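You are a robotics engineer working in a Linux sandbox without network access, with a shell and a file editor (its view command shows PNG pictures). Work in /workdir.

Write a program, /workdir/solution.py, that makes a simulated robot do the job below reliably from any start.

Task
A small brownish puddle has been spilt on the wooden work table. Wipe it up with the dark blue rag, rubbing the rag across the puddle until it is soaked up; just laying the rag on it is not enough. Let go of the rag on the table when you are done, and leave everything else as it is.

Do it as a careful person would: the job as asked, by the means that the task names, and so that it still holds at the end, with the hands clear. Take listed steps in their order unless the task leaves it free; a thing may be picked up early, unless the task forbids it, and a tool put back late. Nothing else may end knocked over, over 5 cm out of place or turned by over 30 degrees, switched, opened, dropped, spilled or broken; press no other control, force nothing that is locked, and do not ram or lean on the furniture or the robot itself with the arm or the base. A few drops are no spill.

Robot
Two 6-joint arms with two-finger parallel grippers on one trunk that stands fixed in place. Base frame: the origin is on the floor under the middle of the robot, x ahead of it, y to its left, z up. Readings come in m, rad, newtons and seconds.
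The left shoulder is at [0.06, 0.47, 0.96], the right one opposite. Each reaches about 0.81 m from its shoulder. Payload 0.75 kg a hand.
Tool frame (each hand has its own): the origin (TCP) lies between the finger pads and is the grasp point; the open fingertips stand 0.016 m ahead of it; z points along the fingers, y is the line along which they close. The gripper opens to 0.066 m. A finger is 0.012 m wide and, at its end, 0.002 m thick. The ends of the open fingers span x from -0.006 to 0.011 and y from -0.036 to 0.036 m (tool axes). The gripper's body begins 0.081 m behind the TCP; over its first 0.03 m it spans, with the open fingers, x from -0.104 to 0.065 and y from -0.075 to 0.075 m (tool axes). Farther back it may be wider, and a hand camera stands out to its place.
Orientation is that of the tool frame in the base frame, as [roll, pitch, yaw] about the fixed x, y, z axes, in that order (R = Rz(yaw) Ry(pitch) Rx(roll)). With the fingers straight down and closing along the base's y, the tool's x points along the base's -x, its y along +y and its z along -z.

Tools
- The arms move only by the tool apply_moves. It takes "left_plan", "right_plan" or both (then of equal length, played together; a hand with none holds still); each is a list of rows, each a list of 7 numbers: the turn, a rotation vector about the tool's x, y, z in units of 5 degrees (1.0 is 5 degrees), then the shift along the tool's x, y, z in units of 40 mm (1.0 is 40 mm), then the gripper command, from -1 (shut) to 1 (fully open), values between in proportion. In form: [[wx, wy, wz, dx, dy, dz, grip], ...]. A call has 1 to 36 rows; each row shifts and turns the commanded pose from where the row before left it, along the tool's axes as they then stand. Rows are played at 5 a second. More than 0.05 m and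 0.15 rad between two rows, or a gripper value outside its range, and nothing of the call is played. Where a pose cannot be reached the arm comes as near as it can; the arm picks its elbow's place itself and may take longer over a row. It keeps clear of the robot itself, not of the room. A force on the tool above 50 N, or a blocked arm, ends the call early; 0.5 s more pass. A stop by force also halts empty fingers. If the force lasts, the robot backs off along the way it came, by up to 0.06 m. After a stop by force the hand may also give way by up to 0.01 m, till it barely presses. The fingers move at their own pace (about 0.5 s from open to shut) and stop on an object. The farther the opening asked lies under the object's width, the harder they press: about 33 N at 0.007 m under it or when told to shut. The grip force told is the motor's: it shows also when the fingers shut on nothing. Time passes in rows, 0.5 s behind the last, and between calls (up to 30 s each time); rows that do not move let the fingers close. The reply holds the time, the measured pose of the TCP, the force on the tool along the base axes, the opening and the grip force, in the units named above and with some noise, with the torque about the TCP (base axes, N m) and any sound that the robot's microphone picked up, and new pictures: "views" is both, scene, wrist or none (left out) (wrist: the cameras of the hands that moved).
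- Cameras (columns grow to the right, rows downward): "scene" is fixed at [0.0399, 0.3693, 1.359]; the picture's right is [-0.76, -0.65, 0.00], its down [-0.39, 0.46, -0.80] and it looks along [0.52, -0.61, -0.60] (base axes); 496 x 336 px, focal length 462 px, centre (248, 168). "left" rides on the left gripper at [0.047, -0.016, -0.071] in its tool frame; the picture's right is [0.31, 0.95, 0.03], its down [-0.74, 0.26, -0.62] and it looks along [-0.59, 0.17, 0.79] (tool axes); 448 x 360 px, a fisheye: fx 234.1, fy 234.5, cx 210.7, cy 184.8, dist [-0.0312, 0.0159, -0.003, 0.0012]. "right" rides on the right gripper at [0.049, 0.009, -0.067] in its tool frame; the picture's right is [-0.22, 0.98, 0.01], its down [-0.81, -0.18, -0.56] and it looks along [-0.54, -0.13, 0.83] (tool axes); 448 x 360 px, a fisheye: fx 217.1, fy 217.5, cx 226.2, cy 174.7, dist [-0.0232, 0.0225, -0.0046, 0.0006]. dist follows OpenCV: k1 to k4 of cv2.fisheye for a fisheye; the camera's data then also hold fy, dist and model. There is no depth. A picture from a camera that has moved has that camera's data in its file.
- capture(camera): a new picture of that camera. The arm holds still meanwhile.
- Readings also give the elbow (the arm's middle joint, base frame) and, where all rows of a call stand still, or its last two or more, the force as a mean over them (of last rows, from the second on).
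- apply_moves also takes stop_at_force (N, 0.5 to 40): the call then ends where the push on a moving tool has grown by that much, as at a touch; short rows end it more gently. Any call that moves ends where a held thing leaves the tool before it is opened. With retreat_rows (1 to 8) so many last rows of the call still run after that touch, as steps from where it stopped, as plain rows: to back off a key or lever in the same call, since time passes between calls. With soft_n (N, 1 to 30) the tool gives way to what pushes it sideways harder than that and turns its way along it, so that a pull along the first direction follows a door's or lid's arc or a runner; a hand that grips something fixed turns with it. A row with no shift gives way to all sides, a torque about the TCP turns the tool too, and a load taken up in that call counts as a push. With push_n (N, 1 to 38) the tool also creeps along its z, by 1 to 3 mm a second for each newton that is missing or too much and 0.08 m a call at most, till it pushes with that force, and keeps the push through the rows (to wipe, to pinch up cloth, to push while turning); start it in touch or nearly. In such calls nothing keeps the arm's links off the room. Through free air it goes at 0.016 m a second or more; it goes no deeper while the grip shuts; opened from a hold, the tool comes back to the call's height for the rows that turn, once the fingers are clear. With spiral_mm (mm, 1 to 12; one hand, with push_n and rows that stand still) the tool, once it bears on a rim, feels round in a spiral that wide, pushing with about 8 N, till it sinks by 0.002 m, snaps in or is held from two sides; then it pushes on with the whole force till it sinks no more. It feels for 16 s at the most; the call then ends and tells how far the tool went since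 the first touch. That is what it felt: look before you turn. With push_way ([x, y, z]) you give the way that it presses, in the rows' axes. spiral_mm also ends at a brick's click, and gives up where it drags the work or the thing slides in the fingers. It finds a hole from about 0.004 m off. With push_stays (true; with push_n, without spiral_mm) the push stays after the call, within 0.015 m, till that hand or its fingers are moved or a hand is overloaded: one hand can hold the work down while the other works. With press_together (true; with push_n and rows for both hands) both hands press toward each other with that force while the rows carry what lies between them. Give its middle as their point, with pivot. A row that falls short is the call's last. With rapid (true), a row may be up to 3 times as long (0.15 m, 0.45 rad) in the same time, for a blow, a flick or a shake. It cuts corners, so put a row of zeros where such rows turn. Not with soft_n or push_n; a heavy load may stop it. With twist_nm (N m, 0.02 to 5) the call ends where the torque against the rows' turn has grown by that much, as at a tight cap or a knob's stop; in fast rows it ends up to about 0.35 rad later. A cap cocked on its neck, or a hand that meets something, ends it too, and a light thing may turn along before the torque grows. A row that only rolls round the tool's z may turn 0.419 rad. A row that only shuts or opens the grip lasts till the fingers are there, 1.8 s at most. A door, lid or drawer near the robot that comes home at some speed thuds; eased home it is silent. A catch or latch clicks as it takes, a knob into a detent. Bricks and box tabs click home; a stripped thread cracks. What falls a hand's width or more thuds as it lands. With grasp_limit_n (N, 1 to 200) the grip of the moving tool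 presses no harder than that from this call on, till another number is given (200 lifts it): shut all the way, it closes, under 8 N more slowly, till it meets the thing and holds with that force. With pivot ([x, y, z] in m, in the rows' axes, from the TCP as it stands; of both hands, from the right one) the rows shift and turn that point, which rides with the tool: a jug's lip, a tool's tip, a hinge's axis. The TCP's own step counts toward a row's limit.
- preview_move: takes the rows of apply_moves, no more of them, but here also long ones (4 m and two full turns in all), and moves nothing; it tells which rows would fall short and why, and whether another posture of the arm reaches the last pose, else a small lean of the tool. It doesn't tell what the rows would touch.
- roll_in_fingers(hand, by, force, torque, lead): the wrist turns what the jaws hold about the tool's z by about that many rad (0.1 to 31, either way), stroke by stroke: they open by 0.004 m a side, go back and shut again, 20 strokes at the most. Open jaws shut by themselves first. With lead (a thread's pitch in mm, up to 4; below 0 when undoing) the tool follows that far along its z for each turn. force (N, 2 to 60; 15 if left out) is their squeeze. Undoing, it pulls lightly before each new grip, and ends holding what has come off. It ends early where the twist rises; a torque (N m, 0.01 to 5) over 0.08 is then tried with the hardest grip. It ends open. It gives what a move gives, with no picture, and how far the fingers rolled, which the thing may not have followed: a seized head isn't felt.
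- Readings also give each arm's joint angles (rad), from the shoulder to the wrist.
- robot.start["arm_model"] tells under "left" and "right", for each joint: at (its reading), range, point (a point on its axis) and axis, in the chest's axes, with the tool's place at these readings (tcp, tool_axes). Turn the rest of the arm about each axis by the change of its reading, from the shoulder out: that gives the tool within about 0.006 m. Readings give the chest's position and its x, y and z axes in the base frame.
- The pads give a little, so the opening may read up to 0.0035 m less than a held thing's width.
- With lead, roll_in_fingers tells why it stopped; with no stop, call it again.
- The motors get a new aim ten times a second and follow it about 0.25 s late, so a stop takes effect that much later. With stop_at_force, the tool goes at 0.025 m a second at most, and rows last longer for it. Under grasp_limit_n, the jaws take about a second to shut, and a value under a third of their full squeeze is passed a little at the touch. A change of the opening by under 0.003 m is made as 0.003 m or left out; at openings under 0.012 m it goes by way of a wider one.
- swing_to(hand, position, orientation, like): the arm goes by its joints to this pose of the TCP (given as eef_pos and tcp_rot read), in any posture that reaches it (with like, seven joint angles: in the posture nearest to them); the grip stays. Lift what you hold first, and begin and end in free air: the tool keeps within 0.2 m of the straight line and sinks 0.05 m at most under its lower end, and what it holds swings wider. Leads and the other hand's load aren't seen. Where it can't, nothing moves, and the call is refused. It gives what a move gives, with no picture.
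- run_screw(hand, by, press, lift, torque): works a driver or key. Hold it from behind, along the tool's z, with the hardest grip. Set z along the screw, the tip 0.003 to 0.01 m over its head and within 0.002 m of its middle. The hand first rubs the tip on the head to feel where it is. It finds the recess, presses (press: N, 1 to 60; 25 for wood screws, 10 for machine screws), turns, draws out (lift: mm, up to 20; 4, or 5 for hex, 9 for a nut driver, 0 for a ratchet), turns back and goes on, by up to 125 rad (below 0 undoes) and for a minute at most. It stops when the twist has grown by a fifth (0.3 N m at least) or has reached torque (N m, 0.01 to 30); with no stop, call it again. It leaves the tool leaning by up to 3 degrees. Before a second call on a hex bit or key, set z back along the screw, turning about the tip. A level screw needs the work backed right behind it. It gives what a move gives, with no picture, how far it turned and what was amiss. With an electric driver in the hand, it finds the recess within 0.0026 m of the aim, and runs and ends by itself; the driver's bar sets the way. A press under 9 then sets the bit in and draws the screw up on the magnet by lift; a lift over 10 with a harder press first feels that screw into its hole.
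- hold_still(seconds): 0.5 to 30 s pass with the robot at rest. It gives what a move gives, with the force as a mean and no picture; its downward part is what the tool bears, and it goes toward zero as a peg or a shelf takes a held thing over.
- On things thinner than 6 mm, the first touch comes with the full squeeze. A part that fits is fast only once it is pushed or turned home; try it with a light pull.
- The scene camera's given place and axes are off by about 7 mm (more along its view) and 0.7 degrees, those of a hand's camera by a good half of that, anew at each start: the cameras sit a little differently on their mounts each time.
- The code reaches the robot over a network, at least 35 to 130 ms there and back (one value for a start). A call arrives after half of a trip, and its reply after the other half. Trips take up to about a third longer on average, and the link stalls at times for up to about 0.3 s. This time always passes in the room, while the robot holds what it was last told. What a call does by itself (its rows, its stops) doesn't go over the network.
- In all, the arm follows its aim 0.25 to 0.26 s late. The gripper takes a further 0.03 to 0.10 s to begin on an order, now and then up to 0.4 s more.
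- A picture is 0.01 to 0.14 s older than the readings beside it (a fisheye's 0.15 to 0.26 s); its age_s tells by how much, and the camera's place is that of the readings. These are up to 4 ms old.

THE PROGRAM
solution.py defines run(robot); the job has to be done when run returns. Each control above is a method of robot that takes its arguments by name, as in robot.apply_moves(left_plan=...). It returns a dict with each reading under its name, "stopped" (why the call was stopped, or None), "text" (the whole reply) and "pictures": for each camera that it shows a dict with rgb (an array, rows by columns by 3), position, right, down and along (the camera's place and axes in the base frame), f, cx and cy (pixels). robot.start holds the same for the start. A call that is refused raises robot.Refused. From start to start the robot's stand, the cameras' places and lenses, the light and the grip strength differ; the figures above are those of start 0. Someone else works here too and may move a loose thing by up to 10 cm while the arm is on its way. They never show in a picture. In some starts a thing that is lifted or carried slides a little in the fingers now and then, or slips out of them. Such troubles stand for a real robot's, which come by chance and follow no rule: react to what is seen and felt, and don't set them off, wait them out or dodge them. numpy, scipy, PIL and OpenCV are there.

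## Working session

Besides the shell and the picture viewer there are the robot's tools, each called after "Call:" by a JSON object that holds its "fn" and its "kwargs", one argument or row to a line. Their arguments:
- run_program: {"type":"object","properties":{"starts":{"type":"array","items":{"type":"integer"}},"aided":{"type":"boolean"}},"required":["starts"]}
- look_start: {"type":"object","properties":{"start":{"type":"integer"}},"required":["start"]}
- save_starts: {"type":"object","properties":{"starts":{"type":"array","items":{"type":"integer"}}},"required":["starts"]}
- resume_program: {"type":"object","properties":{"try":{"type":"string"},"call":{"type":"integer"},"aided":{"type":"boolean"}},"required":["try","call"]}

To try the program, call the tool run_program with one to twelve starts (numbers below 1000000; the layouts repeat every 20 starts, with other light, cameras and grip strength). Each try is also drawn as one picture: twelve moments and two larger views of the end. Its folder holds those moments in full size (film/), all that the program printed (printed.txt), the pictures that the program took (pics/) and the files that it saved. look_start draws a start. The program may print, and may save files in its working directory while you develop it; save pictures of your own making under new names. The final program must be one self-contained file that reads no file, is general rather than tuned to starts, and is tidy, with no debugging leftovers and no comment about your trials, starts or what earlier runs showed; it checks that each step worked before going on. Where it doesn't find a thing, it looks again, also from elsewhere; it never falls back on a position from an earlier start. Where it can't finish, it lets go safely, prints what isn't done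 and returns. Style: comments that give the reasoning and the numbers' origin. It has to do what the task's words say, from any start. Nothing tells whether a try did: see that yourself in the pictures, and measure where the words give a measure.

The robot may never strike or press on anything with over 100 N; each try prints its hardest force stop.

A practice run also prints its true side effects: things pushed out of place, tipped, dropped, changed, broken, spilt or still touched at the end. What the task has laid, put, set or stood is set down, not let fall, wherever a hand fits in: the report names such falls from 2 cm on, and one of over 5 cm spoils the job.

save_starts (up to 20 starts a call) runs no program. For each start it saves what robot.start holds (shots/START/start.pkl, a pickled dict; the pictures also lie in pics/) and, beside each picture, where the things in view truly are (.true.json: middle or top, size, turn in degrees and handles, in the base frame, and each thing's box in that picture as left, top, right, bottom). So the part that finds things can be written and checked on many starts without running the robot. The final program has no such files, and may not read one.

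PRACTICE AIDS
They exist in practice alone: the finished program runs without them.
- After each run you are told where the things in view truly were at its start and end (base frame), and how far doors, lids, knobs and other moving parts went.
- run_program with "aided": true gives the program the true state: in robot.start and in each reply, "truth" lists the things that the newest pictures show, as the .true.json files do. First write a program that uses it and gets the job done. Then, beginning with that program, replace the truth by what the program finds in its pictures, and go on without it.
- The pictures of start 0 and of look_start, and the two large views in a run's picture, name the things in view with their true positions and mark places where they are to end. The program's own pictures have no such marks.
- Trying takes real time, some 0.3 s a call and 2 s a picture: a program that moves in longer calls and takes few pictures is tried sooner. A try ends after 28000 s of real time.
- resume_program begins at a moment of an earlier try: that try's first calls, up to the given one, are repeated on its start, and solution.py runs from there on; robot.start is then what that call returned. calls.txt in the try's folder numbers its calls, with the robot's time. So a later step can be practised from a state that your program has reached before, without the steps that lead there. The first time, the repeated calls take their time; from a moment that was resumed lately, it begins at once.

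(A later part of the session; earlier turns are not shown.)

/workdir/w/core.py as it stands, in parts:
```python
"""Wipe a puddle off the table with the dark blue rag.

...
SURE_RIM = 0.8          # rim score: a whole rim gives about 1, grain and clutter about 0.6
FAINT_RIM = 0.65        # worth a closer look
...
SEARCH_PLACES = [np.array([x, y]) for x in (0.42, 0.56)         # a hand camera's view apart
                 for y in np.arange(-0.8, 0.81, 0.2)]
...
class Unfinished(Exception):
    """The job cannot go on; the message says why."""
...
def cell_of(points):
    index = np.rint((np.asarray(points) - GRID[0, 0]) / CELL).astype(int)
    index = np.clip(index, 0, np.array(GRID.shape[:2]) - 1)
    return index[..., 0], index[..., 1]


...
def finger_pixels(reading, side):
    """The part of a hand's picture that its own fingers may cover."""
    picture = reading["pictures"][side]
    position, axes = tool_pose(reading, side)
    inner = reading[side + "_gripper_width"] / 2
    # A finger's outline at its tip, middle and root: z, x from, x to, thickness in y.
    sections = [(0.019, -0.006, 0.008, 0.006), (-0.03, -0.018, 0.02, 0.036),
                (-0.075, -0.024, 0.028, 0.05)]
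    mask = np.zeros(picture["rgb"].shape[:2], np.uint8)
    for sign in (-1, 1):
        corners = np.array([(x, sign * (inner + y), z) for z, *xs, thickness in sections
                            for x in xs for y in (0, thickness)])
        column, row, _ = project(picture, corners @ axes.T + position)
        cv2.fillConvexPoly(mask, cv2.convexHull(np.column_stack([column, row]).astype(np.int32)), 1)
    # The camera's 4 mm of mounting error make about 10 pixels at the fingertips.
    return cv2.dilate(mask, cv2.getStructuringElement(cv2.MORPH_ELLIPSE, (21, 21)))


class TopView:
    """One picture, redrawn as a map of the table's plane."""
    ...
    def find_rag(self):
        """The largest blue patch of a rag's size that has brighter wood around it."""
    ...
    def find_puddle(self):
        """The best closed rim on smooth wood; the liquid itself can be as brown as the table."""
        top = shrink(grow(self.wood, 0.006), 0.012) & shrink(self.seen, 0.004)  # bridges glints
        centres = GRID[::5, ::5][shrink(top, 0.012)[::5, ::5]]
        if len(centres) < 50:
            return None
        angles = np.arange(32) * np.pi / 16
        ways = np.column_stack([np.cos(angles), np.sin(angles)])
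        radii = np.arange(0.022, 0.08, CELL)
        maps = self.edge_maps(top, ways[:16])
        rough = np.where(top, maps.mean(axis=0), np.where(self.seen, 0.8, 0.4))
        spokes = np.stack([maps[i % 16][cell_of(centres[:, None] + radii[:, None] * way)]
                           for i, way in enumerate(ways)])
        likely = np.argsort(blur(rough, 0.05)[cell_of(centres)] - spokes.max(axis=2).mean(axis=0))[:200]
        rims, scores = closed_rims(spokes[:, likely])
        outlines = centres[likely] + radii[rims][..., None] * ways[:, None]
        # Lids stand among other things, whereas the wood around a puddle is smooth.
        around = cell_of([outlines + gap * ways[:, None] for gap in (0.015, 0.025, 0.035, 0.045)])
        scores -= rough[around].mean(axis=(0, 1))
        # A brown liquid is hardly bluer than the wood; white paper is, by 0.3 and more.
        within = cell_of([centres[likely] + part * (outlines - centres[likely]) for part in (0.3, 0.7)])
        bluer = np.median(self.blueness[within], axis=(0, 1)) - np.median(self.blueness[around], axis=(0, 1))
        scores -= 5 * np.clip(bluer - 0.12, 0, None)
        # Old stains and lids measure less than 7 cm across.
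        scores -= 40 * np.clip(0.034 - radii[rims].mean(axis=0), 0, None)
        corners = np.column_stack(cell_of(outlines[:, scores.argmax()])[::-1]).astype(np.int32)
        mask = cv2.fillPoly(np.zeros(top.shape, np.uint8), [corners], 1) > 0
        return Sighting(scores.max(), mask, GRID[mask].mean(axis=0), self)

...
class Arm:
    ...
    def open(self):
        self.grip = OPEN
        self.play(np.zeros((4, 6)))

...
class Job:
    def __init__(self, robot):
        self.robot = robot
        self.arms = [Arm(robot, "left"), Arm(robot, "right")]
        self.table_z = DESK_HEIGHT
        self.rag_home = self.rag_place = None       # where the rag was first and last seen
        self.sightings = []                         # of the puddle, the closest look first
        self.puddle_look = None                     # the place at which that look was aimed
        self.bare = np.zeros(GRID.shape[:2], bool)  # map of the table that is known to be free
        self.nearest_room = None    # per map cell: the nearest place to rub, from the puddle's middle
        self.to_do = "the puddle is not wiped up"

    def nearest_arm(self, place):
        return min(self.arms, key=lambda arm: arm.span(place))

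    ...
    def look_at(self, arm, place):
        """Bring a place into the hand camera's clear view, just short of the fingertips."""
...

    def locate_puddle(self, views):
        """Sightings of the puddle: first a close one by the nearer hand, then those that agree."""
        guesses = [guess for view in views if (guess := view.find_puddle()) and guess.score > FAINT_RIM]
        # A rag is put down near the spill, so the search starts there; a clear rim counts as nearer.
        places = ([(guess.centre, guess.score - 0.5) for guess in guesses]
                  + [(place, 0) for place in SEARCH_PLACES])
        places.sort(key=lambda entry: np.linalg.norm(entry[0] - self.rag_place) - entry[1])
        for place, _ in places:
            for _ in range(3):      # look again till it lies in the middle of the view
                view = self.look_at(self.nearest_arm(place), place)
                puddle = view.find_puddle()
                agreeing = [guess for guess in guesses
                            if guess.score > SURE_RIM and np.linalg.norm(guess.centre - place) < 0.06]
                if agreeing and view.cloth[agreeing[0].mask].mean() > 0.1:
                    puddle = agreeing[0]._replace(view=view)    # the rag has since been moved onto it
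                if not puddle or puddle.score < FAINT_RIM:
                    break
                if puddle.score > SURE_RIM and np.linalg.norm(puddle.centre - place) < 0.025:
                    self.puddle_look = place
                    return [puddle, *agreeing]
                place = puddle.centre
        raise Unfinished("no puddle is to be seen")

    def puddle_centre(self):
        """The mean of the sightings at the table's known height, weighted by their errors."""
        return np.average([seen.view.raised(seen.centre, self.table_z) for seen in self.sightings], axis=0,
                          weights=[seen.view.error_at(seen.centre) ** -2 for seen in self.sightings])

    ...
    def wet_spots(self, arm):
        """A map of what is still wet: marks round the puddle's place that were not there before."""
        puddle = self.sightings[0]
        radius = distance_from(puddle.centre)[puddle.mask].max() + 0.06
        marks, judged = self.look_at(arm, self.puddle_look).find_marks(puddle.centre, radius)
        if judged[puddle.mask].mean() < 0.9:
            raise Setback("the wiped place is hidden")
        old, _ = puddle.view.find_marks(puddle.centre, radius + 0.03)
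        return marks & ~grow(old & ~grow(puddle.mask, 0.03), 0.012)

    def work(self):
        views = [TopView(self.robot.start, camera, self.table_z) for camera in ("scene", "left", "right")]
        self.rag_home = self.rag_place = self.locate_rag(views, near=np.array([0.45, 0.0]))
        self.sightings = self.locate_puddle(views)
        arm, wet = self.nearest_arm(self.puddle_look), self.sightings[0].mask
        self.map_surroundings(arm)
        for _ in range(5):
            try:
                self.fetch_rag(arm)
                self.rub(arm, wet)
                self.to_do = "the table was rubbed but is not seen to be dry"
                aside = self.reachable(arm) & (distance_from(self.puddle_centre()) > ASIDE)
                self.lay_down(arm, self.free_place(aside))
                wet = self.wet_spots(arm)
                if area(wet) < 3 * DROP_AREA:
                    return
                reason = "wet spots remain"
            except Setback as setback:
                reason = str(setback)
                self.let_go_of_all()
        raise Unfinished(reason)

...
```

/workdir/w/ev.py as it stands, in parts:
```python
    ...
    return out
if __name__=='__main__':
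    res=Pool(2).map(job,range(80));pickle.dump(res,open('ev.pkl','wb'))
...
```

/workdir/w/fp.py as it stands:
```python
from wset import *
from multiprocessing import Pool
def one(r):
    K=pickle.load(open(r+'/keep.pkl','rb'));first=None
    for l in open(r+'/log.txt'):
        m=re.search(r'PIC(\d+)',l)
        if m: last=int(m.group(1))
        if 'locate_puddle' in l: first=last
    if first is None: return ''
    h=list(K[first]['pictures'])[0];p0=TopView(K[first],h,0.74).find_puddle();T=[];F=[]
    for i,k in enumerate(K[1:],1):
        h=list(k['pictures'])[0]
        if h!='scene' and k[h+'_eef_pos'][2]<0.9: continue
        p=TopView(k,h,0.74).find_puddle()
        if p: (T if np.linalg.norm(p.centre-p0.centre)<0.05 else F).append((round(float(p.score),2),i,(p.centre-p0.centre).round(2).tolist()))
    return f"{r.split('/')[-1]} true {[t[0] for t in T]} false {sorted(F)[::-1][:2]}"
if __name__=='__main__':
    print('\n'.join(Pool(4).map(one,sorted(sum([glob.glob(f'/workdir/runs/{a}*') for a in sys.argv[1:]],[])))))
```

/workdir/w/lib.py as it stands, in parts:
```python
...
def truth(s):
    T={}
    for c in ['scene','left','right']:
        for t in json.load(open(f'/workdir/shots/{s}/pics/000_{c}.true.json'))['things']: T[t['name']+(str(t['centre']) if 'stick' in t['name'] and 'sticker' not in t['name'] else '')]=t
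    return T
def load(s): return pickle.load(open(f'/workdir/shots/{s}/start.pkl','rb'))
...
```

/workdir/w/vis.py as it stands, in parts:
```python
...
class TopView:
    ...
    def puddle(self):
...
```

```bash
cd /workdir/w && cat ev.py | head -50; cat > parts.py <<'E'
import core,inspect,textwrap,glob,pickle,re,sys
from core import *
from lib import load,truth
from multiprocessing import Pool
src=textwrap.dedent(inspect.getsource(TopView.find_puddle))
src=src.replace("    corners = np","    b=scores.argmax();dc=(np.median(self.colour[within],axis=(0,1))-np.median(self.colour[around],axis=(0,1)))[b];self.parts=np.array([scores[b],rough[around].mean(axis=(0,1))[b],bluer[b],radii[rims].mean(axis=0)[b],*dc])\n    corners = np")
src=src.replace("scores -= 5 * np.clip(bluer - 0.12, 0, None)","pass")
exec(src,core.__dict__);TopView.find_puddle=core.find_puddle
def one(a):
    out=[]
    if isinstance(a,int):
        st=load(a);rag=np.array(truth(a)['dark blue rag']['centre'][:2]) if 'dark blue rag' in truth(a) else None
        if rag is None: return out
        vs=[(f'{a}_{c}',TopView(st,c,0.74)) for c in ('scene','left','right')]
    else:
        K=pickle.load(open(a+'/keep.pkl','rb'));rag=TopView(K[0],'scene',0.74).find_rag()
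        if not rag: return out
        rag=rag.centre
        vs=[(a[-8:]+f'#{i}',TopView(k,h,0.74)) for i,k in enumerate(K[:4]) for h in k['pictures']]
    for n,v in vs:
        p=v.find_puddle()
        if p: out.append((n,np.linalg.norm(p.centre-rag-[0,0.185])<0.065,v.parts))
    return out
if __name__=='__main__':
    R=sum(Pool(4).map(one,list(range(80))+sorted(glob.glob('/workdir/runs/01*'))),[])
    pickle.dump(R,open('parts.pkl','wb'))
    np.set_printoptions(precision=3,suppress=True,linewidth=200)
    print('true, bluest');[print(n,p) for n,t,p in sorted([r for r in R if r[1]],key=lambda r:-r[2][2])[:14]]
    print('true, brightest');[print(n,p) for n,t,p in sorted([r for r in R if r[1]],key=lambda r:-r[2][6])[:6]]
    print('false, best');[print(n,p) for n,t,p in sorted([r for r in R if not r[1]],key=lambda r:-r[2][0])[:30]]
E
OMP_NUM_THREADS=1 python3 parts.py
```

```text
import sys,time
from lib import load,truth,mont
from core import *
import pickle
from multiprocessing import Pool
def job(s):
    cv2.setNumThreads(1)
    d=load(s);T=truth(s);r=np.array(T['dark blue rag']['centre'])
    out={}
    for c in ['scene','left','right']:
        t=time.time()
        v=TopView(d,c,0.74)
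        g=v.find_rag();p=v.find_puddle()
        im=((np.exp(v.colour)-4).clip(0,255)*v.seen[...,None]).astype('u1')[:,:,::-1].copy()
        for m,col in [(v.wood,(255,255,255)),(g and g[1],(0,255,0)),(p and p[1],(255,0,0))]:
            if m is not None: cv2.drawContours(im,cv2.findContours(m.astype('u1'),cv2.RETR_LIST,cv2.CHAIN_APPROX_NONE)[0],-1,col,1)
        cv2.imwrite(f'ev/{s}_{c}.png',im[::-1,::-1])
        out[c]=dict(rag=g and (g[2]-r[:2],area(g[1]),g[0]),pud=p and (p[2]-r[:2],area(p[1]),p[0],0),t=time.time()-t)
    return out
if __name__=='__main__':
    res=Pool(2).map(job,range(80));pickle.dump(res,open('ev.pkl','wb'))
    for c in ['scene','left','right']:
        print(c)
        print(' rag none',[s for s,o in enumerate(res) if not o[c]['rag']])
        print(' rag >4cm',[(s,int(np.linalg.norm(g[0])*1000),int(g[1]*1e4),round(float(g[2]),1)) for s,o in enumerate(res) if (g:=o[c]['rag']) and np.linalg.norm(g[0])>0.04])
        ok=lambda p:np.linalg.norm(p[0]-[-0.01,0.18])<0.07
        P=[(round(float(p[2]),2),s,int(p[1]*1e4),ok(p)) for s,o in enumerate(res) if (p:=o[c]['pud'])]
        print(' ok',sum(p[3] for p in P),[p[:3] for p in sorted(P) if p[3]][:14])
        print(' bad',[p[:3] for p in sorted(P)[::-1] if not p[3]][:8])
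    print(sorted((round(float(max((p[2] if ok(p) else -1) for c in o if (p:=o[c]['pud']))),2),s) for s,o in enumerate(res))[:10])
true, bluest
28_left [ 1.109  0.134  0.232  0.044 -0.224 -0.351 -0.099]
start107#0 [ 0.448  0.098  0.21   0.033 -0.04  -0.077  0.128]
79_left [ 1.098  0.078  0.21   0.04  -0.11  -0.192  0.025]
start107#0 [ 1.181  0.01   0.196  0.045 -0.074 -0.128  0.068]
start102#3 [ 0.932  0.286  0.178  0.041 -0.141 -0.232 -0.043]
start102#0 [ 1.185  0.054  0.177  0.042 -0.15  -0.255 -0.066]
start102#1 [ 1.108  0.133  0.177  0.042 -0.143 -0.227 -0.052]
start107#3 [ 1.107  0.117  0.161  0.043 -0.1   -0.18  -0.025]
46_left [ 1.036  0.117  0.158  0.043 -0.189 -0.245 -0.09 ]
79_right [ 1.045  0.193  0.157  0.043 -0.104 -0.184 -0.024]
start102#0 [ 1.047  0.154  0.153  0.042 -0.149 -0.238 -0.072]
4_left [ 1.169  0.082  0.141  0.041 -0.131 -0.276 -0.135]
start107#2 [ 0.816  0.186  0.131  0.039 -0.095 -0.165 -0.04 ]
start102#0 [ 0.708  0.251  0.12   0.036 -0.149 -0.236 -0.081]
true, brightest
start107#0 [ 0.448  0.098  0.21   0.033 -0.04  -0.077  0.128]
start107#0 [ 1.181  0.01   0.196  0.045 -0.074 -0.128  0.068]
35_scene [ 1.077  0.14   0.081  0.042 -0.016 -0.02   0.063]
79_left [ 1.098  0.078  0.21   0.04  -0.11  -0.192  0.025]
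35_right [ 1.037  0.101  0.033  0.041  0.002 -0.009  0.019]
48_left [ 0.884  0.088  0.076  0.04  -0.014 -0.071  0.018]
false, best
16_left [ 1.083  0.073  0.22   0.036 -0.194 -0.071  0.168]
63_left [ 1.028  0.113  0.454  0.041 -0.212  0.006  0.466]
50_left [ 0.98   0.151  0.103  0.036 -0.342 -0.234 -0.129]
8_left [ 0.972  0.124  0.153  0.036 -0.339 -0.187 -0.025]
54_left [ 0.965  0.154  0.476  0.043 -0.246 -0.062  0.42 ]
47_left [ 0.915  0.145  0.206  0.044 -0.265 -0.185  0.012]
14_left [ 0.88   0.09   0.094  0.04  -0.214 -0.178 -0.147]
57_scene [ 0.88   0.241  0.626  0.036 -0.495 -0.836 -0.067]
54_right [0.875 0.3   0.534 0.064 0.124 0.435 0.959]
43_left [ 0.868  0.154  0.231  0.042 -0.182 -0.134  0.013]
17_left [ 0.827  0.19   0.123  0.045 -0.208 -0.196 -0.135]
42_right [ 0.812  0.306 -0.416  0.046  0.078 -0.029 -0.377]
13_scene [ 0.809  0.238 -0.074  0.032 -0.229 -0.049 -0.121]
64_scene [ 0.79   0.201  0.196  0.032 -0.107  0.134  0.333]
46_right [ 0.781  0.199 -0.194  0.036 -0.084 -0.095 -0.222]
23_right [ 0.774  0.357  0.441  0.061 -0.432 -0.685  0.039]
63_right [ 0.769  0.301  0.708  0.058 -0.438 -0.864  0.167]
start102#2 [ 0.752  0.474 -0.489  0.037  0.03   0.139 -0.338]
0_left [0.751 0.345 0.172 0.039 0.108 0.224 0.403]
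43_right [ 0.741  0.421 -0.018  0.045 -0.013  0.013  0.001]
start104#0 [ 0.739  0.381 -0.052  0.035 -0.062 -0.154 -0.194]
start106#0 [ 0.736  0.21  -0.015  0.036  0.045 -0.068 -0.083]
76_scene [ 0.733  0.292 -0.01   0.036 -0.037 -0.054 -0.053]
28_right [ 0.722  0.357 -0.288  0.036  0.133 -0.043 -0.281]
24_scene [ 0.721  0.155 -0.033  0.036  0.055 -0.032 -0.058]
74_left [ 0.718  0.307 -0.057  0.034 -0.181 -0.129 -0.141]
13_left [ 0.709  0.381 -0.021  0.038 -0.045 -0.038 -0.032]
71_right [ 0.705  0.469 -0.523  0.032 -0.129 -0.24  -0.808]
34_left [ 0.7    0.312 -0.054  0.042 -0.175 -0.233 -0.349]
11_right [ 0.698  0.443 -0.713  0.038 -0.14  -0.284 -1.007]
```

```bash
cd /workdir/w && python3 - <<'E'
import pickle,numpy as np,cv2
R=pickle.load(open('parts.pkl','rb'))
im=np.full((800,700,3),255,'u1')
P=lambda a,b:(int(350+a*1000),int(400-b*600))
for t in np.arange(-0.6,0.61,0.1):
    c=(0,0,0) if abs(t)<1e-6 else (220,220,220)
    cv2.line(im,P(t,-1),P(t,1),c);cv2.line(im,P(-1,t),P(1,t),c);cv2.putText(im,f'{t:.1f}',P(t,-0.64),0,0.4,0);cv2.putText(im,f'{t:.1f}',P(-0.34,t),0,0.4,0)
for n,t,p in R:
    if p[0]>0.72:
        cv2.circle(im,P(p[4]-p[5],p[6]-p[5]),3+int(p[0]>0.8)*2,(0,160,0) if t else (0,0,255),-1)
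        if not t and p[0]>0.8: cv2.putText(im,f' {n} {p[0]:.2f}',P(p[4]-p[5],p[6]-p[5]),0,0.35,(0,0,150))
cv2.putText(im,'x: change of red-green   y: change of blue-green',(60,15),0,0.5,0)
cv2.imwrite('o.png',im)
E
```

```text
(no output)
```

View /workdir/w/o.png

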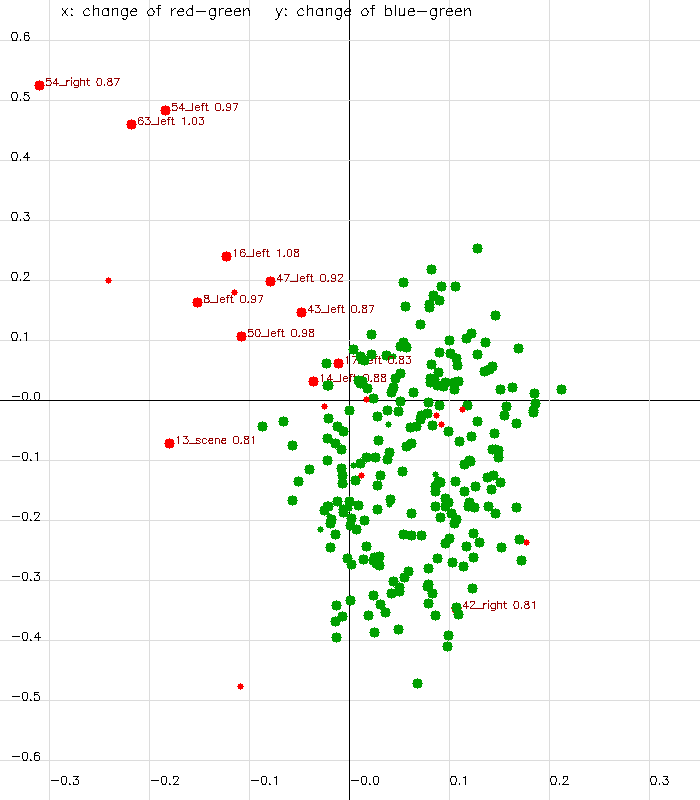

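```bash
cd /workdir/w && python3 - <<'E'
s=open('core.py').read()
def rep(a,b,new):
    global s
    i=s.index(a); j=s.index(b,i); s=s[:i]+new+s[j:]
rep('        # A brown liquid is hardly bluer','        # Old stains and lids','''        # A brownish liquid is about as red as the wood or redder, and at most 0.25 bluer.
        # White paper is less red by 0.12 and more; a purple bowl is bluer by 0.6.
        within = cell_of([centres[likely] + part * (outlines - centres[likely]) for part in (0.3, 0.7)])
        red, green, blue = (np.median(self.colour[within], axis=(0, 1))
                            - np.median(self.colour[around], axis=(0, 1))).T
        scores -= 4 * np.clip(np.maximum((green + blue) / 2 - red - 0.08, blue - green - 0.35), 0, None)
''')
open('core.py','w').write(s)
E
OMP_NUM_THREADS=1 python3 ev.py; OMP_NUM_THREADS=1 python3 fp.py 009 010 011 | cut -c1-130; cat core.py tail.py > ../solution.py; python3 dry.py; tail -1 log.txt
```

```text
scene
 rag none []
 rag >4cm []
 ok 75 [(0.59, 29, 50), (0.62, 56, 57), (0.68, 11, 49), (0.69, 64, 49), (0.74, 68, 39), (0.75, 78, 58), (0.81, 7, 70), (0.81, 61, 44), (0.87, 44, 53), (0.9, 46, 56), (0.91, 77, 67), (0.94, 1, 50), (0.94, 14, 69), (0.94, 25, 52)]
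 bad [(0.73, 76, 44), (0.72, 24, 44), (0.72, 13, 37), (0.7, 57, 54), (0.53, 48, 40)]
left
 rag none [3, 5, 7, 14, 17, 23, 25, 27, 32, 34, 37, 38, 43, 47, 48, 50, 54, 56, 57, 63, 67, 69, 70, 72, 74, 77]
 rag >4cm [(10, 49, 76, 0.3), (11, 59, 66, 0.2), (12, 57, 70, 0.2), (16, 53, 92, 0.4), (26, 52, 52, 0.2), (30, 47, 130, 0.4), (33, 50, 75, 0.3), (36, 61, 91, 0.4), (39, 54, 81, 0.3), (40, 58, 63, 0.2), (51, 42, 126, 0.4), (52, 47, 43, 0.1), (53, 52, 40, 0.1), (65, 48, 126, 0.4), (66, 69, 29, 0.1), (71, 62, 73, 0.3), (73, 60, 31, 0.1), (76, 48, 93, 0.4), (79, 52, 102, 0.4)]
 ok 60 [(0.76, 22, 60), (0.81, 24, 51), (0.82, 60, 35), (0.83, 8, 57), (0.83, 50, 70), (0.84, 20, 58), (0.85, 45, 67), (0.88, 48, 56), (0.89, 26, 46), (0.89, 59, 47), (0.91, 30, 68), (0.91, 33, 50), (0.91, 36, 46), (0.92, 1, 54)]
 bad [(0.88, 14, 59), (0.83, 17, 77), (0.79, 47, 82), (0.72, 74, 43), (0.71, 54, 37), (0.71, 13, 47), (0.71, 0, 64), (0.7, 43, 68)]
right
 rag none [14, 17, 34, 37, 54, 57, 67, 74, 77]
 rag >4cm [(3, 47, 142, 0.6), (7, 68, 129, 0.6), (8, 64, 72, 0.3), (10, 60, 34, 0.1), (23, 66, 35, 0.1), (27, 84, 100, 0.4), (29, 40, 86, 0.4), (30, 52, 86, 0.3), (36, 62, 69, 0.3), (43, 66, 38, 0.1), (46, 72, 68, 0.3), (47, 130, 45, 0.2), (48, 55, 90, 0.3), (56, 54, 72, 0.3), (59, 67, 46, 0.2), (60, 53, 76, 0.3), (63, 52, 50, 0.2), (70, 67, 48, 0.1), (73, 49, 72, 0.3)]
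 ok 56 [(0.59, 29, 42), (0.71, 56, 37), (0.73, 6, 51), (0.73, 20, 62), (0.75, 30, 53), (0.76, 7, 63), (0.76, 73, 47), (0.77, 22, 57), (0.8, 36, 43), (0.82, 55, 43), (0.82, 74, 58), (0.83, 31, 46), (0.84, 34, 72), (0.85, 38, 54)]
 bad [(0.81, 42, 69), (0.78, 46, 47), (0.74, 43, 66), (0.72, 28, 47), (0.7, 71, 34), (0.7, 23, 84), (0.7, 11, 50), (0.67, 49, 48)]
[(-1.0, 13), (-1.0, 57), (0.81, 7), (0.88, 48), (0.93, 61), (0.95, 56), (0.99, 22), (1.04, 46), (1.04, 75), (1.05, 6)]
009_start11 true [1.15, 1.05, 0.79, 0.83, 0.77] false [(0.58, 18, [0.28, -0.26]), (0.57, 20, [0.28, -0.26])]
009_start13 true [1.02, 0.96, 0.99] false [(0.67, 1, [0.02, -0.79]), (0.59, 6, [0.37, 0.13])]
009_start14 true [1.19, 1.0, 0.58] false [(0.63, 12, [0.25, 0.16]), (0.59, 14, [0.25, 0.16])]
009_start22 true [0.98, 0.99, 0.68, 0.72, 0.71] false [(0.71, 9, [0.26, 0.16]), (0.67, 21, [0.26, 0.16])]
010_start100 true [1.18, 1.17, 1.08] false [(0.66, 5, [0.32, 0.12]), (0.57, 6, [0.28, 0.23])]
010_start101 true [1.18, 1.06, 1.08] false [(0.67, 5, [0.3, 0.11]), (0.62, 6, [0.21, 0.17])]
010_start102 true [1.11, 0.93] false [(0.75, 2, [0.31, -0.19]), (0.67, 5, [0.33, -0.28])]
010_start103 true [1.21, 1.2, 0.58] false [(0.52, 6, [0.33, -0.22]), (0.48, 5, [0.19, 0.08])]
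010_start104 true [1.0, 0.44, 0.99] false [(0.55, 5, [0.27, -0.29]), (0.47, 6, [0.3, -0.3])]
010_start105 true [1.22, 0.86, 0.67] false [(0.44, 6, [0.17, 0.27]), (0.4, 5, [0.32, -0.23])]
010_start106 true [1.1, 1.04, 1.06] false [(0.57, 6, [0.32, -0.15]), (0.53, 5, [0.19, 0.09])]
010_start107 true [0.82, 1.11] false [(0.74, 8, [0.29, -0.22]), (0.61, 7, [0.33, -0.21])]
011_start117 true [1.14, 1.16, 0.54, 0.71] false [(0.46, 6, [0.14, 0.26]), (0.38, 9, [0.21, 0.03])]
011_start120 true [1.19, 1.09, 1.15, 1.14, 1.09, 1.09] false [(0.69, 5, [0.23, 0.15]), (0.68, 13, [0.33, -0.22])]
011_start128 true [1.21, 1.21, 1.16, 1.1, 1.12, 0.9, 0.95] false [(0.67, 6, [0.27, 0.2]), (0.52, 11, [0.34, -0.16])]
2.8850183486938477
  wet_spots -> mask 0.0cm2 
```

```bash
cd /workdir/w && python3 - <<'E'
s=open('core.py').read()
def rep(a,b,new):
    global s
    i=s.index(a); j=s.index(b,i); s=s[:i]+new+s[j:]
rep('    def locate_puddle(','    def puddle_centre(','''    def rim_near(self, place, earlier):
        """Look closely, till a rim lies in the middle of the view; None if there is none."""
        for _ in range(3):
            view = self.look_at(self.nearest_arm(place), place)
            for seen in earlier:
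                if np.linalg.norm(seen.centre - place) < 0.025 and view.cloth[seen.mask].mean() > 0.1:
                    return seen._replace(view=view)     # the rag has since been moved onto it
            rim = view.find_puddle()
            if not rim or rim.score < FAINT_RIM:
                break
            if np.linalg.norm(rim.centre - place) < 0.025:
                return rim
            place = rim.centre
        return None

    def locate_puddle(self, views):
        """Sightings of the puddle: first a close one by the nearer hand, then those that agree."""
        guesses = [guess for view in views if (guess := view.find_puddle()) and guess.score > FAINT_RIM]
        clear = [guess for guess in guesses if guess.score > SURE_RIM]
        # A rag is put down near the spill, so the search starts there; a rim counts as nearer.
        places = ([(guess.centre, guess.score - 0.5) for guess in guesses]
                  + [(place, 0) for place in SEARCH_PLACES])
        places.sort(key=lambda entry: np.linalg.norm(entry[0] - self.rag_place) - entry[1])
        rims = []
        for place, _ in places:
            if rim := self.rim_near(place, clear):
                rims.append(rim)
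                if rim.score > SURE_RIM:
                    break
        if not rims:
            raise Unfinished("no puddle is to be seen")
        best = max(rims, key=lambda rim: rim.score - 0.3 * np.linalg.norm(rim.centre - self.rag_place))
        return [best] + [guess for guess in clear if np.linalg.norm(guess.centre - best.centre) < 0.06]

''')
s=s.replace("        self.puddle_look = None                     # the place at which that look was aimed\n","")
s=s.replace("self.look_at(arm, self.puddle_look)","self.look_at(arm, puddle.centre)")
s=s.replace("self.nearest_arm(self.puddle_look)","self.nearest_arm(self.sightings[0].centre)")
open('core.py','w').write(s)
E
grep -n puddle_look core.py; cat core.py tail.py > ../solution.py; python3 dry.py; tail -1 log.txt
```

```text
2.8974645137786865
  wet_spots -> mask 0.0cm2 
```

Call:
{"fn": "run_program", "kwargs": {
  "starts": [48,57,109,110,111,112,113,114,115,116,118,119]
}}

```text
start 48: the program ran to its end; ended at 91 s after 31 calls; force stops 0; side effects: none; picture: runs/012_start48/film.png
truly, at the start (base frame, m): dark blue rag middle [0.475, -0.101, 0.74], its own corners [[0.383, -0.045, 0.736], [0.429, -0.026, 0.737], [0.57, -0.101, 0.736], [0.544, -0.056, 0.736]], 55% lying open; wick sticker middle [0.559, 0.233, 0.734], turned -94.0 degrees; white paper serviette middle [0.51, 0.311, 0.735], its own corners [[0.44, 0.339, 0.733], [0.448, 0.346, 0.734], [0.572, 0.354, 0.734], [0.563, 0.359, 0.734]], 53% lying open; wooden craft stick middle [0.652, 0.169, 0.791], turned -134.0 degrees; scale unit key middle [0.458, 0.395, 0.755], slid to -0.0 (shut 0.0, open 0.001); wooden craft stick middle [0.679, 0.217, 0.793], turned 142.0 degrees; wooden craft stick middle [0.671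, 0.248, 0.795], turned -144.0 degrees; scale tare key middle [0.456, 0.415, 0.755], slid to -0.0 (shut 0.0, open 0.001); purple wax bowl middle [0.68, 0.198, 0.762], turned -22.0 degrees; wooden craft stick middle [0.701, 0.166, 0.794], turned -138.0 degrees; scale power key middle [0.455, 0.435, 0.755], slid to -0.0 (shut 0.0, open 0.001); probe thermometer middle [0.664, 0.016, 0.74], turned 87.0 degrees; teal gas lighter middle [0.7, 0.079, 0.738], turned -98.0 degrees; white kitchen scale middle [0.532, 0.456, 0.75], turned -86.0 degrees; probe sheath middle [0.664, -0.044, 0.74], turned 91.0 degrees; copper tin lid middle [0.705, 0.001, 0.741], turned -92.0 degrees
truly, at the end (base frame, m): dark blue rag middle [0.483, -0.089, 0.744], its own corners [[0.445, -0.021, 0.737], [0.44, -0.031, 0.771], [0.565, -0.07, 0.735], [0.529, -0.037, 0.736]], 44% lying open; wooden craft stick middle [0.652, 0.169, 0.791], turned -134.0 degrees; wick sticker middle [0.559, 0.233, 0.734], turned -94.0 degrees; probe thermometer middle [0.664, 0.016, 0.74], turned 87.0 degrees; wooden craft stick middle [0.679, 0.217, 0.793], turned 142.0 degrees; white paper serviette middle [0.51, 0.311, 0.735], its own corners [[0.44, 0.339, 0.733], [0.448, 0.346, 0.734], [0.572, 0.354, 0.734], [0.563, 0.359, 0.734]], 53% lying open; probe sheath middle [0.664, -0.044, 0.74], turned 91.0 degrees; purple wax bowl middle [0.68, 0.198, 0.762], turned -22.0 degrees; wooden craft stick middle [0.671, 0.248, 0.795], turned -144.0 degrees; teal gas lighter middle [0.7, 0.079, 0.738], turned -98.0 degrees; copper tin lid middle [0.705, 0.001, 0.741], turned -92.0 degrees; scale unit key middle [0.458, 0.395, 0.755], slid to -0.0 (shut 0.0, open 0.001); waxy gold tin middle [0.668, -0.144, 0.753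], turned -88.0 degrees; gold tin lid middle [0.742, -0.061, 0.773], turned -92.0 degrees; shut gold tin middle [0.742, -0.061, 0.755], turned -92.0 degrees; scale tare key middle [0.456, 0.415, 0.755], slid to -0.0 (shut 0.0, open 0.001)
truly, parts that move: scale unit key slides from 0 (shut) to 1 (open) mm: -0 at the start, -0 to -0 on the way, -0 at the end; scale tare key slides from 0 (shut) to 1 (open) mm: -0 at the start, -0 to -0 on the way, -0 at the end; scale power key slides from 0 (shut) to 1 (open) mm: -0 at the start, -0 to -0 on the way, -0 at the end; thermometer unit key slides from 0 (shut) to 1 (open) mm: -0 at the start, -0 to -0 on the way, -0 at the end; lighter button slides from 0 (shut) to 4 (open) mm: -0 at the start, -0 to -0 on the way, -0 at the end

start 57: the program ran to its end; ended at 97 s after 32 calls; force stops 0; side effects: none; picture: runs/012_start57/film.png
truly, at the start (base frame, m): dark blue rag middle [0.597, -0.764, 0.753], its own corners [[0.502, -0.713, 0.749], [0.547, -0.692, 0.75], [0.693, -0.758, 0.749], [0.664, -0.715, 0.749]], 55% lying open; crumpled tissue middle [0.565, 0.076, 0.759]; scale unit key middle [0.552, -0.27, 0.769], slid to -0.0 (shut 0.0, open 0.001); scale tare key middle [0.55, -0.25, 0.769], slid to -0.0 (shut 0.0, open 0.001); scale power key middle [0.547, -0.23, 0.769], slid to -0.0 (shut 0.0, open 0.001); white paper serviette middle [0.609, -0.35, 0.748], its own corners [[0.538, -0.326, 0.747], [0.545, -0.319, 0.747], [0.669, -0.305, 0.748], [0.66, -0.3, 0.747]], 53% lying open; white kitchen scale middle [0.623, -0.205, 0.764], turned -83.0 degrees
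truly, at the end (base frame, m): dark blue rag middle [0.581, -0.743, 0.754], its own corners [[0.509, -0.674, 0.749], [0.535, -0.671, 0.767], [0.673, -0.744, 0.749], [0.645, -0.7, 0.749]], 53% lying open; wooden craft stick middle [0.759, -0.485, 0.804], turned -131.0 degrees; wooden craft stick middle [0.783, -0.435, 0.806], turned 145.0 degrees; probe thermometer middle [0.779, -0.636, 0.753], turned 90.0 degrees; wooden craft stick middle [0.808, -0.485, 0.808], turned -134.0 degrees; white paper serviette middle [0.609, -0.35, 0.748], its own corners [[0.538, -0.326, 0.747], [0.545, -0.319, 0.747], [0.669, -0.305, 0.748], [0.66, -0.3, 0.747]], 53% lying open; wooden craft stick middle [0.774, -0.405, 0.808], turned -141.0 degrees; purple wax bowl middle [0.786, -0.454, 0.776], turned -18.0 degrees; teal gas lighter middle [0.812, -0.571, 0.752], turned -94.0 degrees; probe sheath middle [0.783, -0.696, 0.753], turned 94.0 degrees; crumpled tissue middle [0.565, 0.076, 0.759]; copper tin lid middle [0.821, -0.65, 0.754], turned -88.0 degrees; scale unit key middle [0.552, -0.27, 0.769], slid to -0.0 (shut 0.0, open 0.001); wick sticker middle [0.729, -0.315, 0.747], turned -75.0 degrees; scale tare key middle [0.55, -0.25, 0.769], slid to -0.0 (shut 0.0, open 0.001); waxy gold tin middle [0.752, -0.804, 0.767], turned -31.0 degrees
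truly, parts that move: scale unit key slides from 0 (shut) to 1 (open) mm: -0 at the start, -0 to -0 on the way, -0 at the end; scale tare key slides from 0 (shut) to 1 (open) mm: -0 at the start, -0 to -0 on the way, -0 at the end; scale power key slides from 0 (shut) to 1 (open) mm: -0 at the start, -0 to -0 on the way, -0 at the end; lighter button slides from 0 (shut) to 4 (open) mm: -0 at the start, -0 to -0 on the way, -0 at the end; thermometer power key slides from 0 (shut) to 1 (open) mm: -0 at the start, -0 to -0 on the way, -0 at the end

start 109: the program ran to its end; ended at 89 s after 34 calls; force stops 0; side effects: none; picture: runs/012_start109/film.png
truly, at the start (base frame, m): dark blue rag middle [0.447, -0.042, 0.738], its own corners [[0.352, 0.008, 0.734], [0.397, 0.029, 0.735], [0.542, -0.037, 0.734], [0.513, 0.006, 0.734]], 55% lying open; wooden craft stick middle [0.608, 0.236, 0.789], turned -131.0 degrees; white paper serviette middle [0.459, 0.371, 0.733], its own corners [[0.387, 0.395, 0.732], [0.395, 0.402, 0.732], [0.519, 0.416, 0.733], [0.509, 0.422, 0.732]], 53% lying open; waxy gold tin middle [0.632, -0.062, 0.752], turned -65.0 degrees; wooden craft stick middle [0.633, 0.286, 0.791], turned 145.0 degrees; wooden craft stick middle [0.623, 0.316, 0.793], turned -141.0 degrees; wooden craft stick middle [0.658, 0.236, 0.793], turned -134.0 degrees; probe thermometer middle [0.629, 0.085, 0.738], turned 90.0 degrees; purple wax bowl middle [0.635, 0.267, 0.761], turned -18.0 degrees; scale unit key middle [0.402, 0.452, 0.754], slid to -0.0 (shut 0.0, open 0.001); probe sheath middle [0.633, 0.025, 0.738], turned 94.0 degrees; scale tare key middle [0.4, 0.472, 0.754], slid to -0.0 (shut 0.0, open 0.001);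 teal gas lighter middle [0.661, 0.15, 0.737], turned -94.0 degrees; scale power key middle [0.397, 0.491, 0.754], slid to -0.0 (shut 0.0, open 0.001); gold tin lid middle [0.711, 0.012, 0.771], turned -88.0 degrees; wick sticker middle [0.582, 0.4, 0.732], turned -92.0 degrees
truly, at the end (base frame, m): dark blue rag middle [0.482, -0.029, 0.739], its own corners [[0.428, 0.025, 0.734], [0.432, 0.027, 0.752], [0.564, 0.001, 0.734], [0.533, 0.03, 0.734]], 46% lying open; wooden craft stick middle [0.608, 0.236, 0.789], turned -131.0 degrees; probe thermometer middle [0.629, 0.085, 0.738], turned 90.0 degrees; white paper serviette middle [0.459, 0.371, 0.733], its own corners [[0.387, 0.395, 0.732], [0.395, 0.402, 0.732], [0.519, 0.416, 0.733], [0.509, 0.422, 0.732]], 53% lying open; wooden craft stick middle [0.658, 0.236, 0.793], turned -134.0 degrees; wooden craft stick middle [0.633, 0.286, 0.791], turned 145.0 degrees; wooden craft stick middle [0.623, 0.316, 0.793], turned -141.0 degrees; probe sheath middle [0.633, 0.025, 0.738], turned 94.0 degrees; purple wax bowl middle [0.635, 0.267, 0.761], turned -18.0 degrees; teal gas lighter middle [0.661, 0.15, 0.737], turned -94.0 degrees; copper tin lid middle [0.671, 0.071, 0.739], turned -88.0 degrees; scale unit key middle [0.402, 0.452, 0.754], slid to -0.0 (shut 0.0, open 0.001); waxy gold tin middle [0.632, -0.062, 0.752], turned -65.0 degrees; gold tin lid middle [0.711, 0.012, 0.771], turned -88.0 degrees; wick sticker middle [0.582, 0.4, 0.732], turned -92.0 degrees; shut gold tin middle [0.711, 0.012, 0.753], turned -88.0 degrees
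truly, parts that move: scale unit key slides from 0 (shut) to 1 (open) mm: -0 at the start, -0 to -0 on the way, -0 at the end; scale tare key slides from 0 (shut) to 1 (open) mm: -0 at the start, -0 to -0 on the way, -0 at the end; scale power key slides from 0 (shut) to 1 (open) mm: -0 at the start, -0 to -0 on the way, -0 at the end; lighter button slides from 0 (shut) to 4 (open) mm: -0 at the start, -0 to -0 on the way, -0 at the end; thermometer unit key slides from 0 (shut) to 1 (open) mm: -0 at the start, -0 to -0 on the way, -0 at the end; thermometer power key slides from 0 (shut) to 1 (open) mm: -0 at the start, -0 to -0 on the way, -0 at the end

start 110: the program ran to its end; ended at 88 s after 30 calls; force stops 0; side effects: none; picture: runs/012_start110/film.png
truly, at the start (base frame, m): dark blue rag middle [0.46, -0.069, 0.752], its own corners [[0.364, -0.02, 0.747], [0.409, 0.002, 0.748], [0.555, -0.062, 0.747], [0.525, -0.019, 0.747]], 55% lying open; white paper serviette middle [0.463, 0.345, 0.747], its own corners [[0.391, 0.367, 0.745], [0.398, 0.375, 0.745], [0.522, 0.391, 0.746], [0.512, 0.396, 0.746]], 53% lying open; wooden craft stick middle [0.615, 0.214, 0.803], turned -129.0 degrees; scale unit key middle [0.404, 0.424, 0.767], slid to -0.0 (shut 0.0, open 0.001); wooden craft stick middle [0.629, 0.294, 0.806], turned -140.0 degrees; wooden craft stick middle [0.639, 0.264, 0.804], turned 147.0 degrees; wick sticker middle [0.56, 0.299, 0.745], turned -74.0 degrees; waxy gold tin middle [0.601, -0.081, 0.765], turned -119.0 degrees; scale tare key middle [0.401, 0.444, 0.767], slid to -0.0 (shut 0.0, open 0.001); wooden craft stick middle [0.665, 0.214, 0.806], turned -133.0 degrees; scale power key middle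 [0.398, 0.464, 0.767], slid to -0.0 (shut 0.0, open 0.001); purple wax bowl middle [0.642, 0.245, 0.774], turned -17.0 degrees; probe thermometer middle [0.639, 0.062, 0.752], turned 91.0 degrees; white kitchen scale middle [0.473, 0.491, 0.762], turned -82.0 degrees; probe sheath middle [0.644, 0.003, 0.752], turned 96.0 degrees; teal gas lighter middle [0.67, 0.128, 0.75], turned -93.0 degrees
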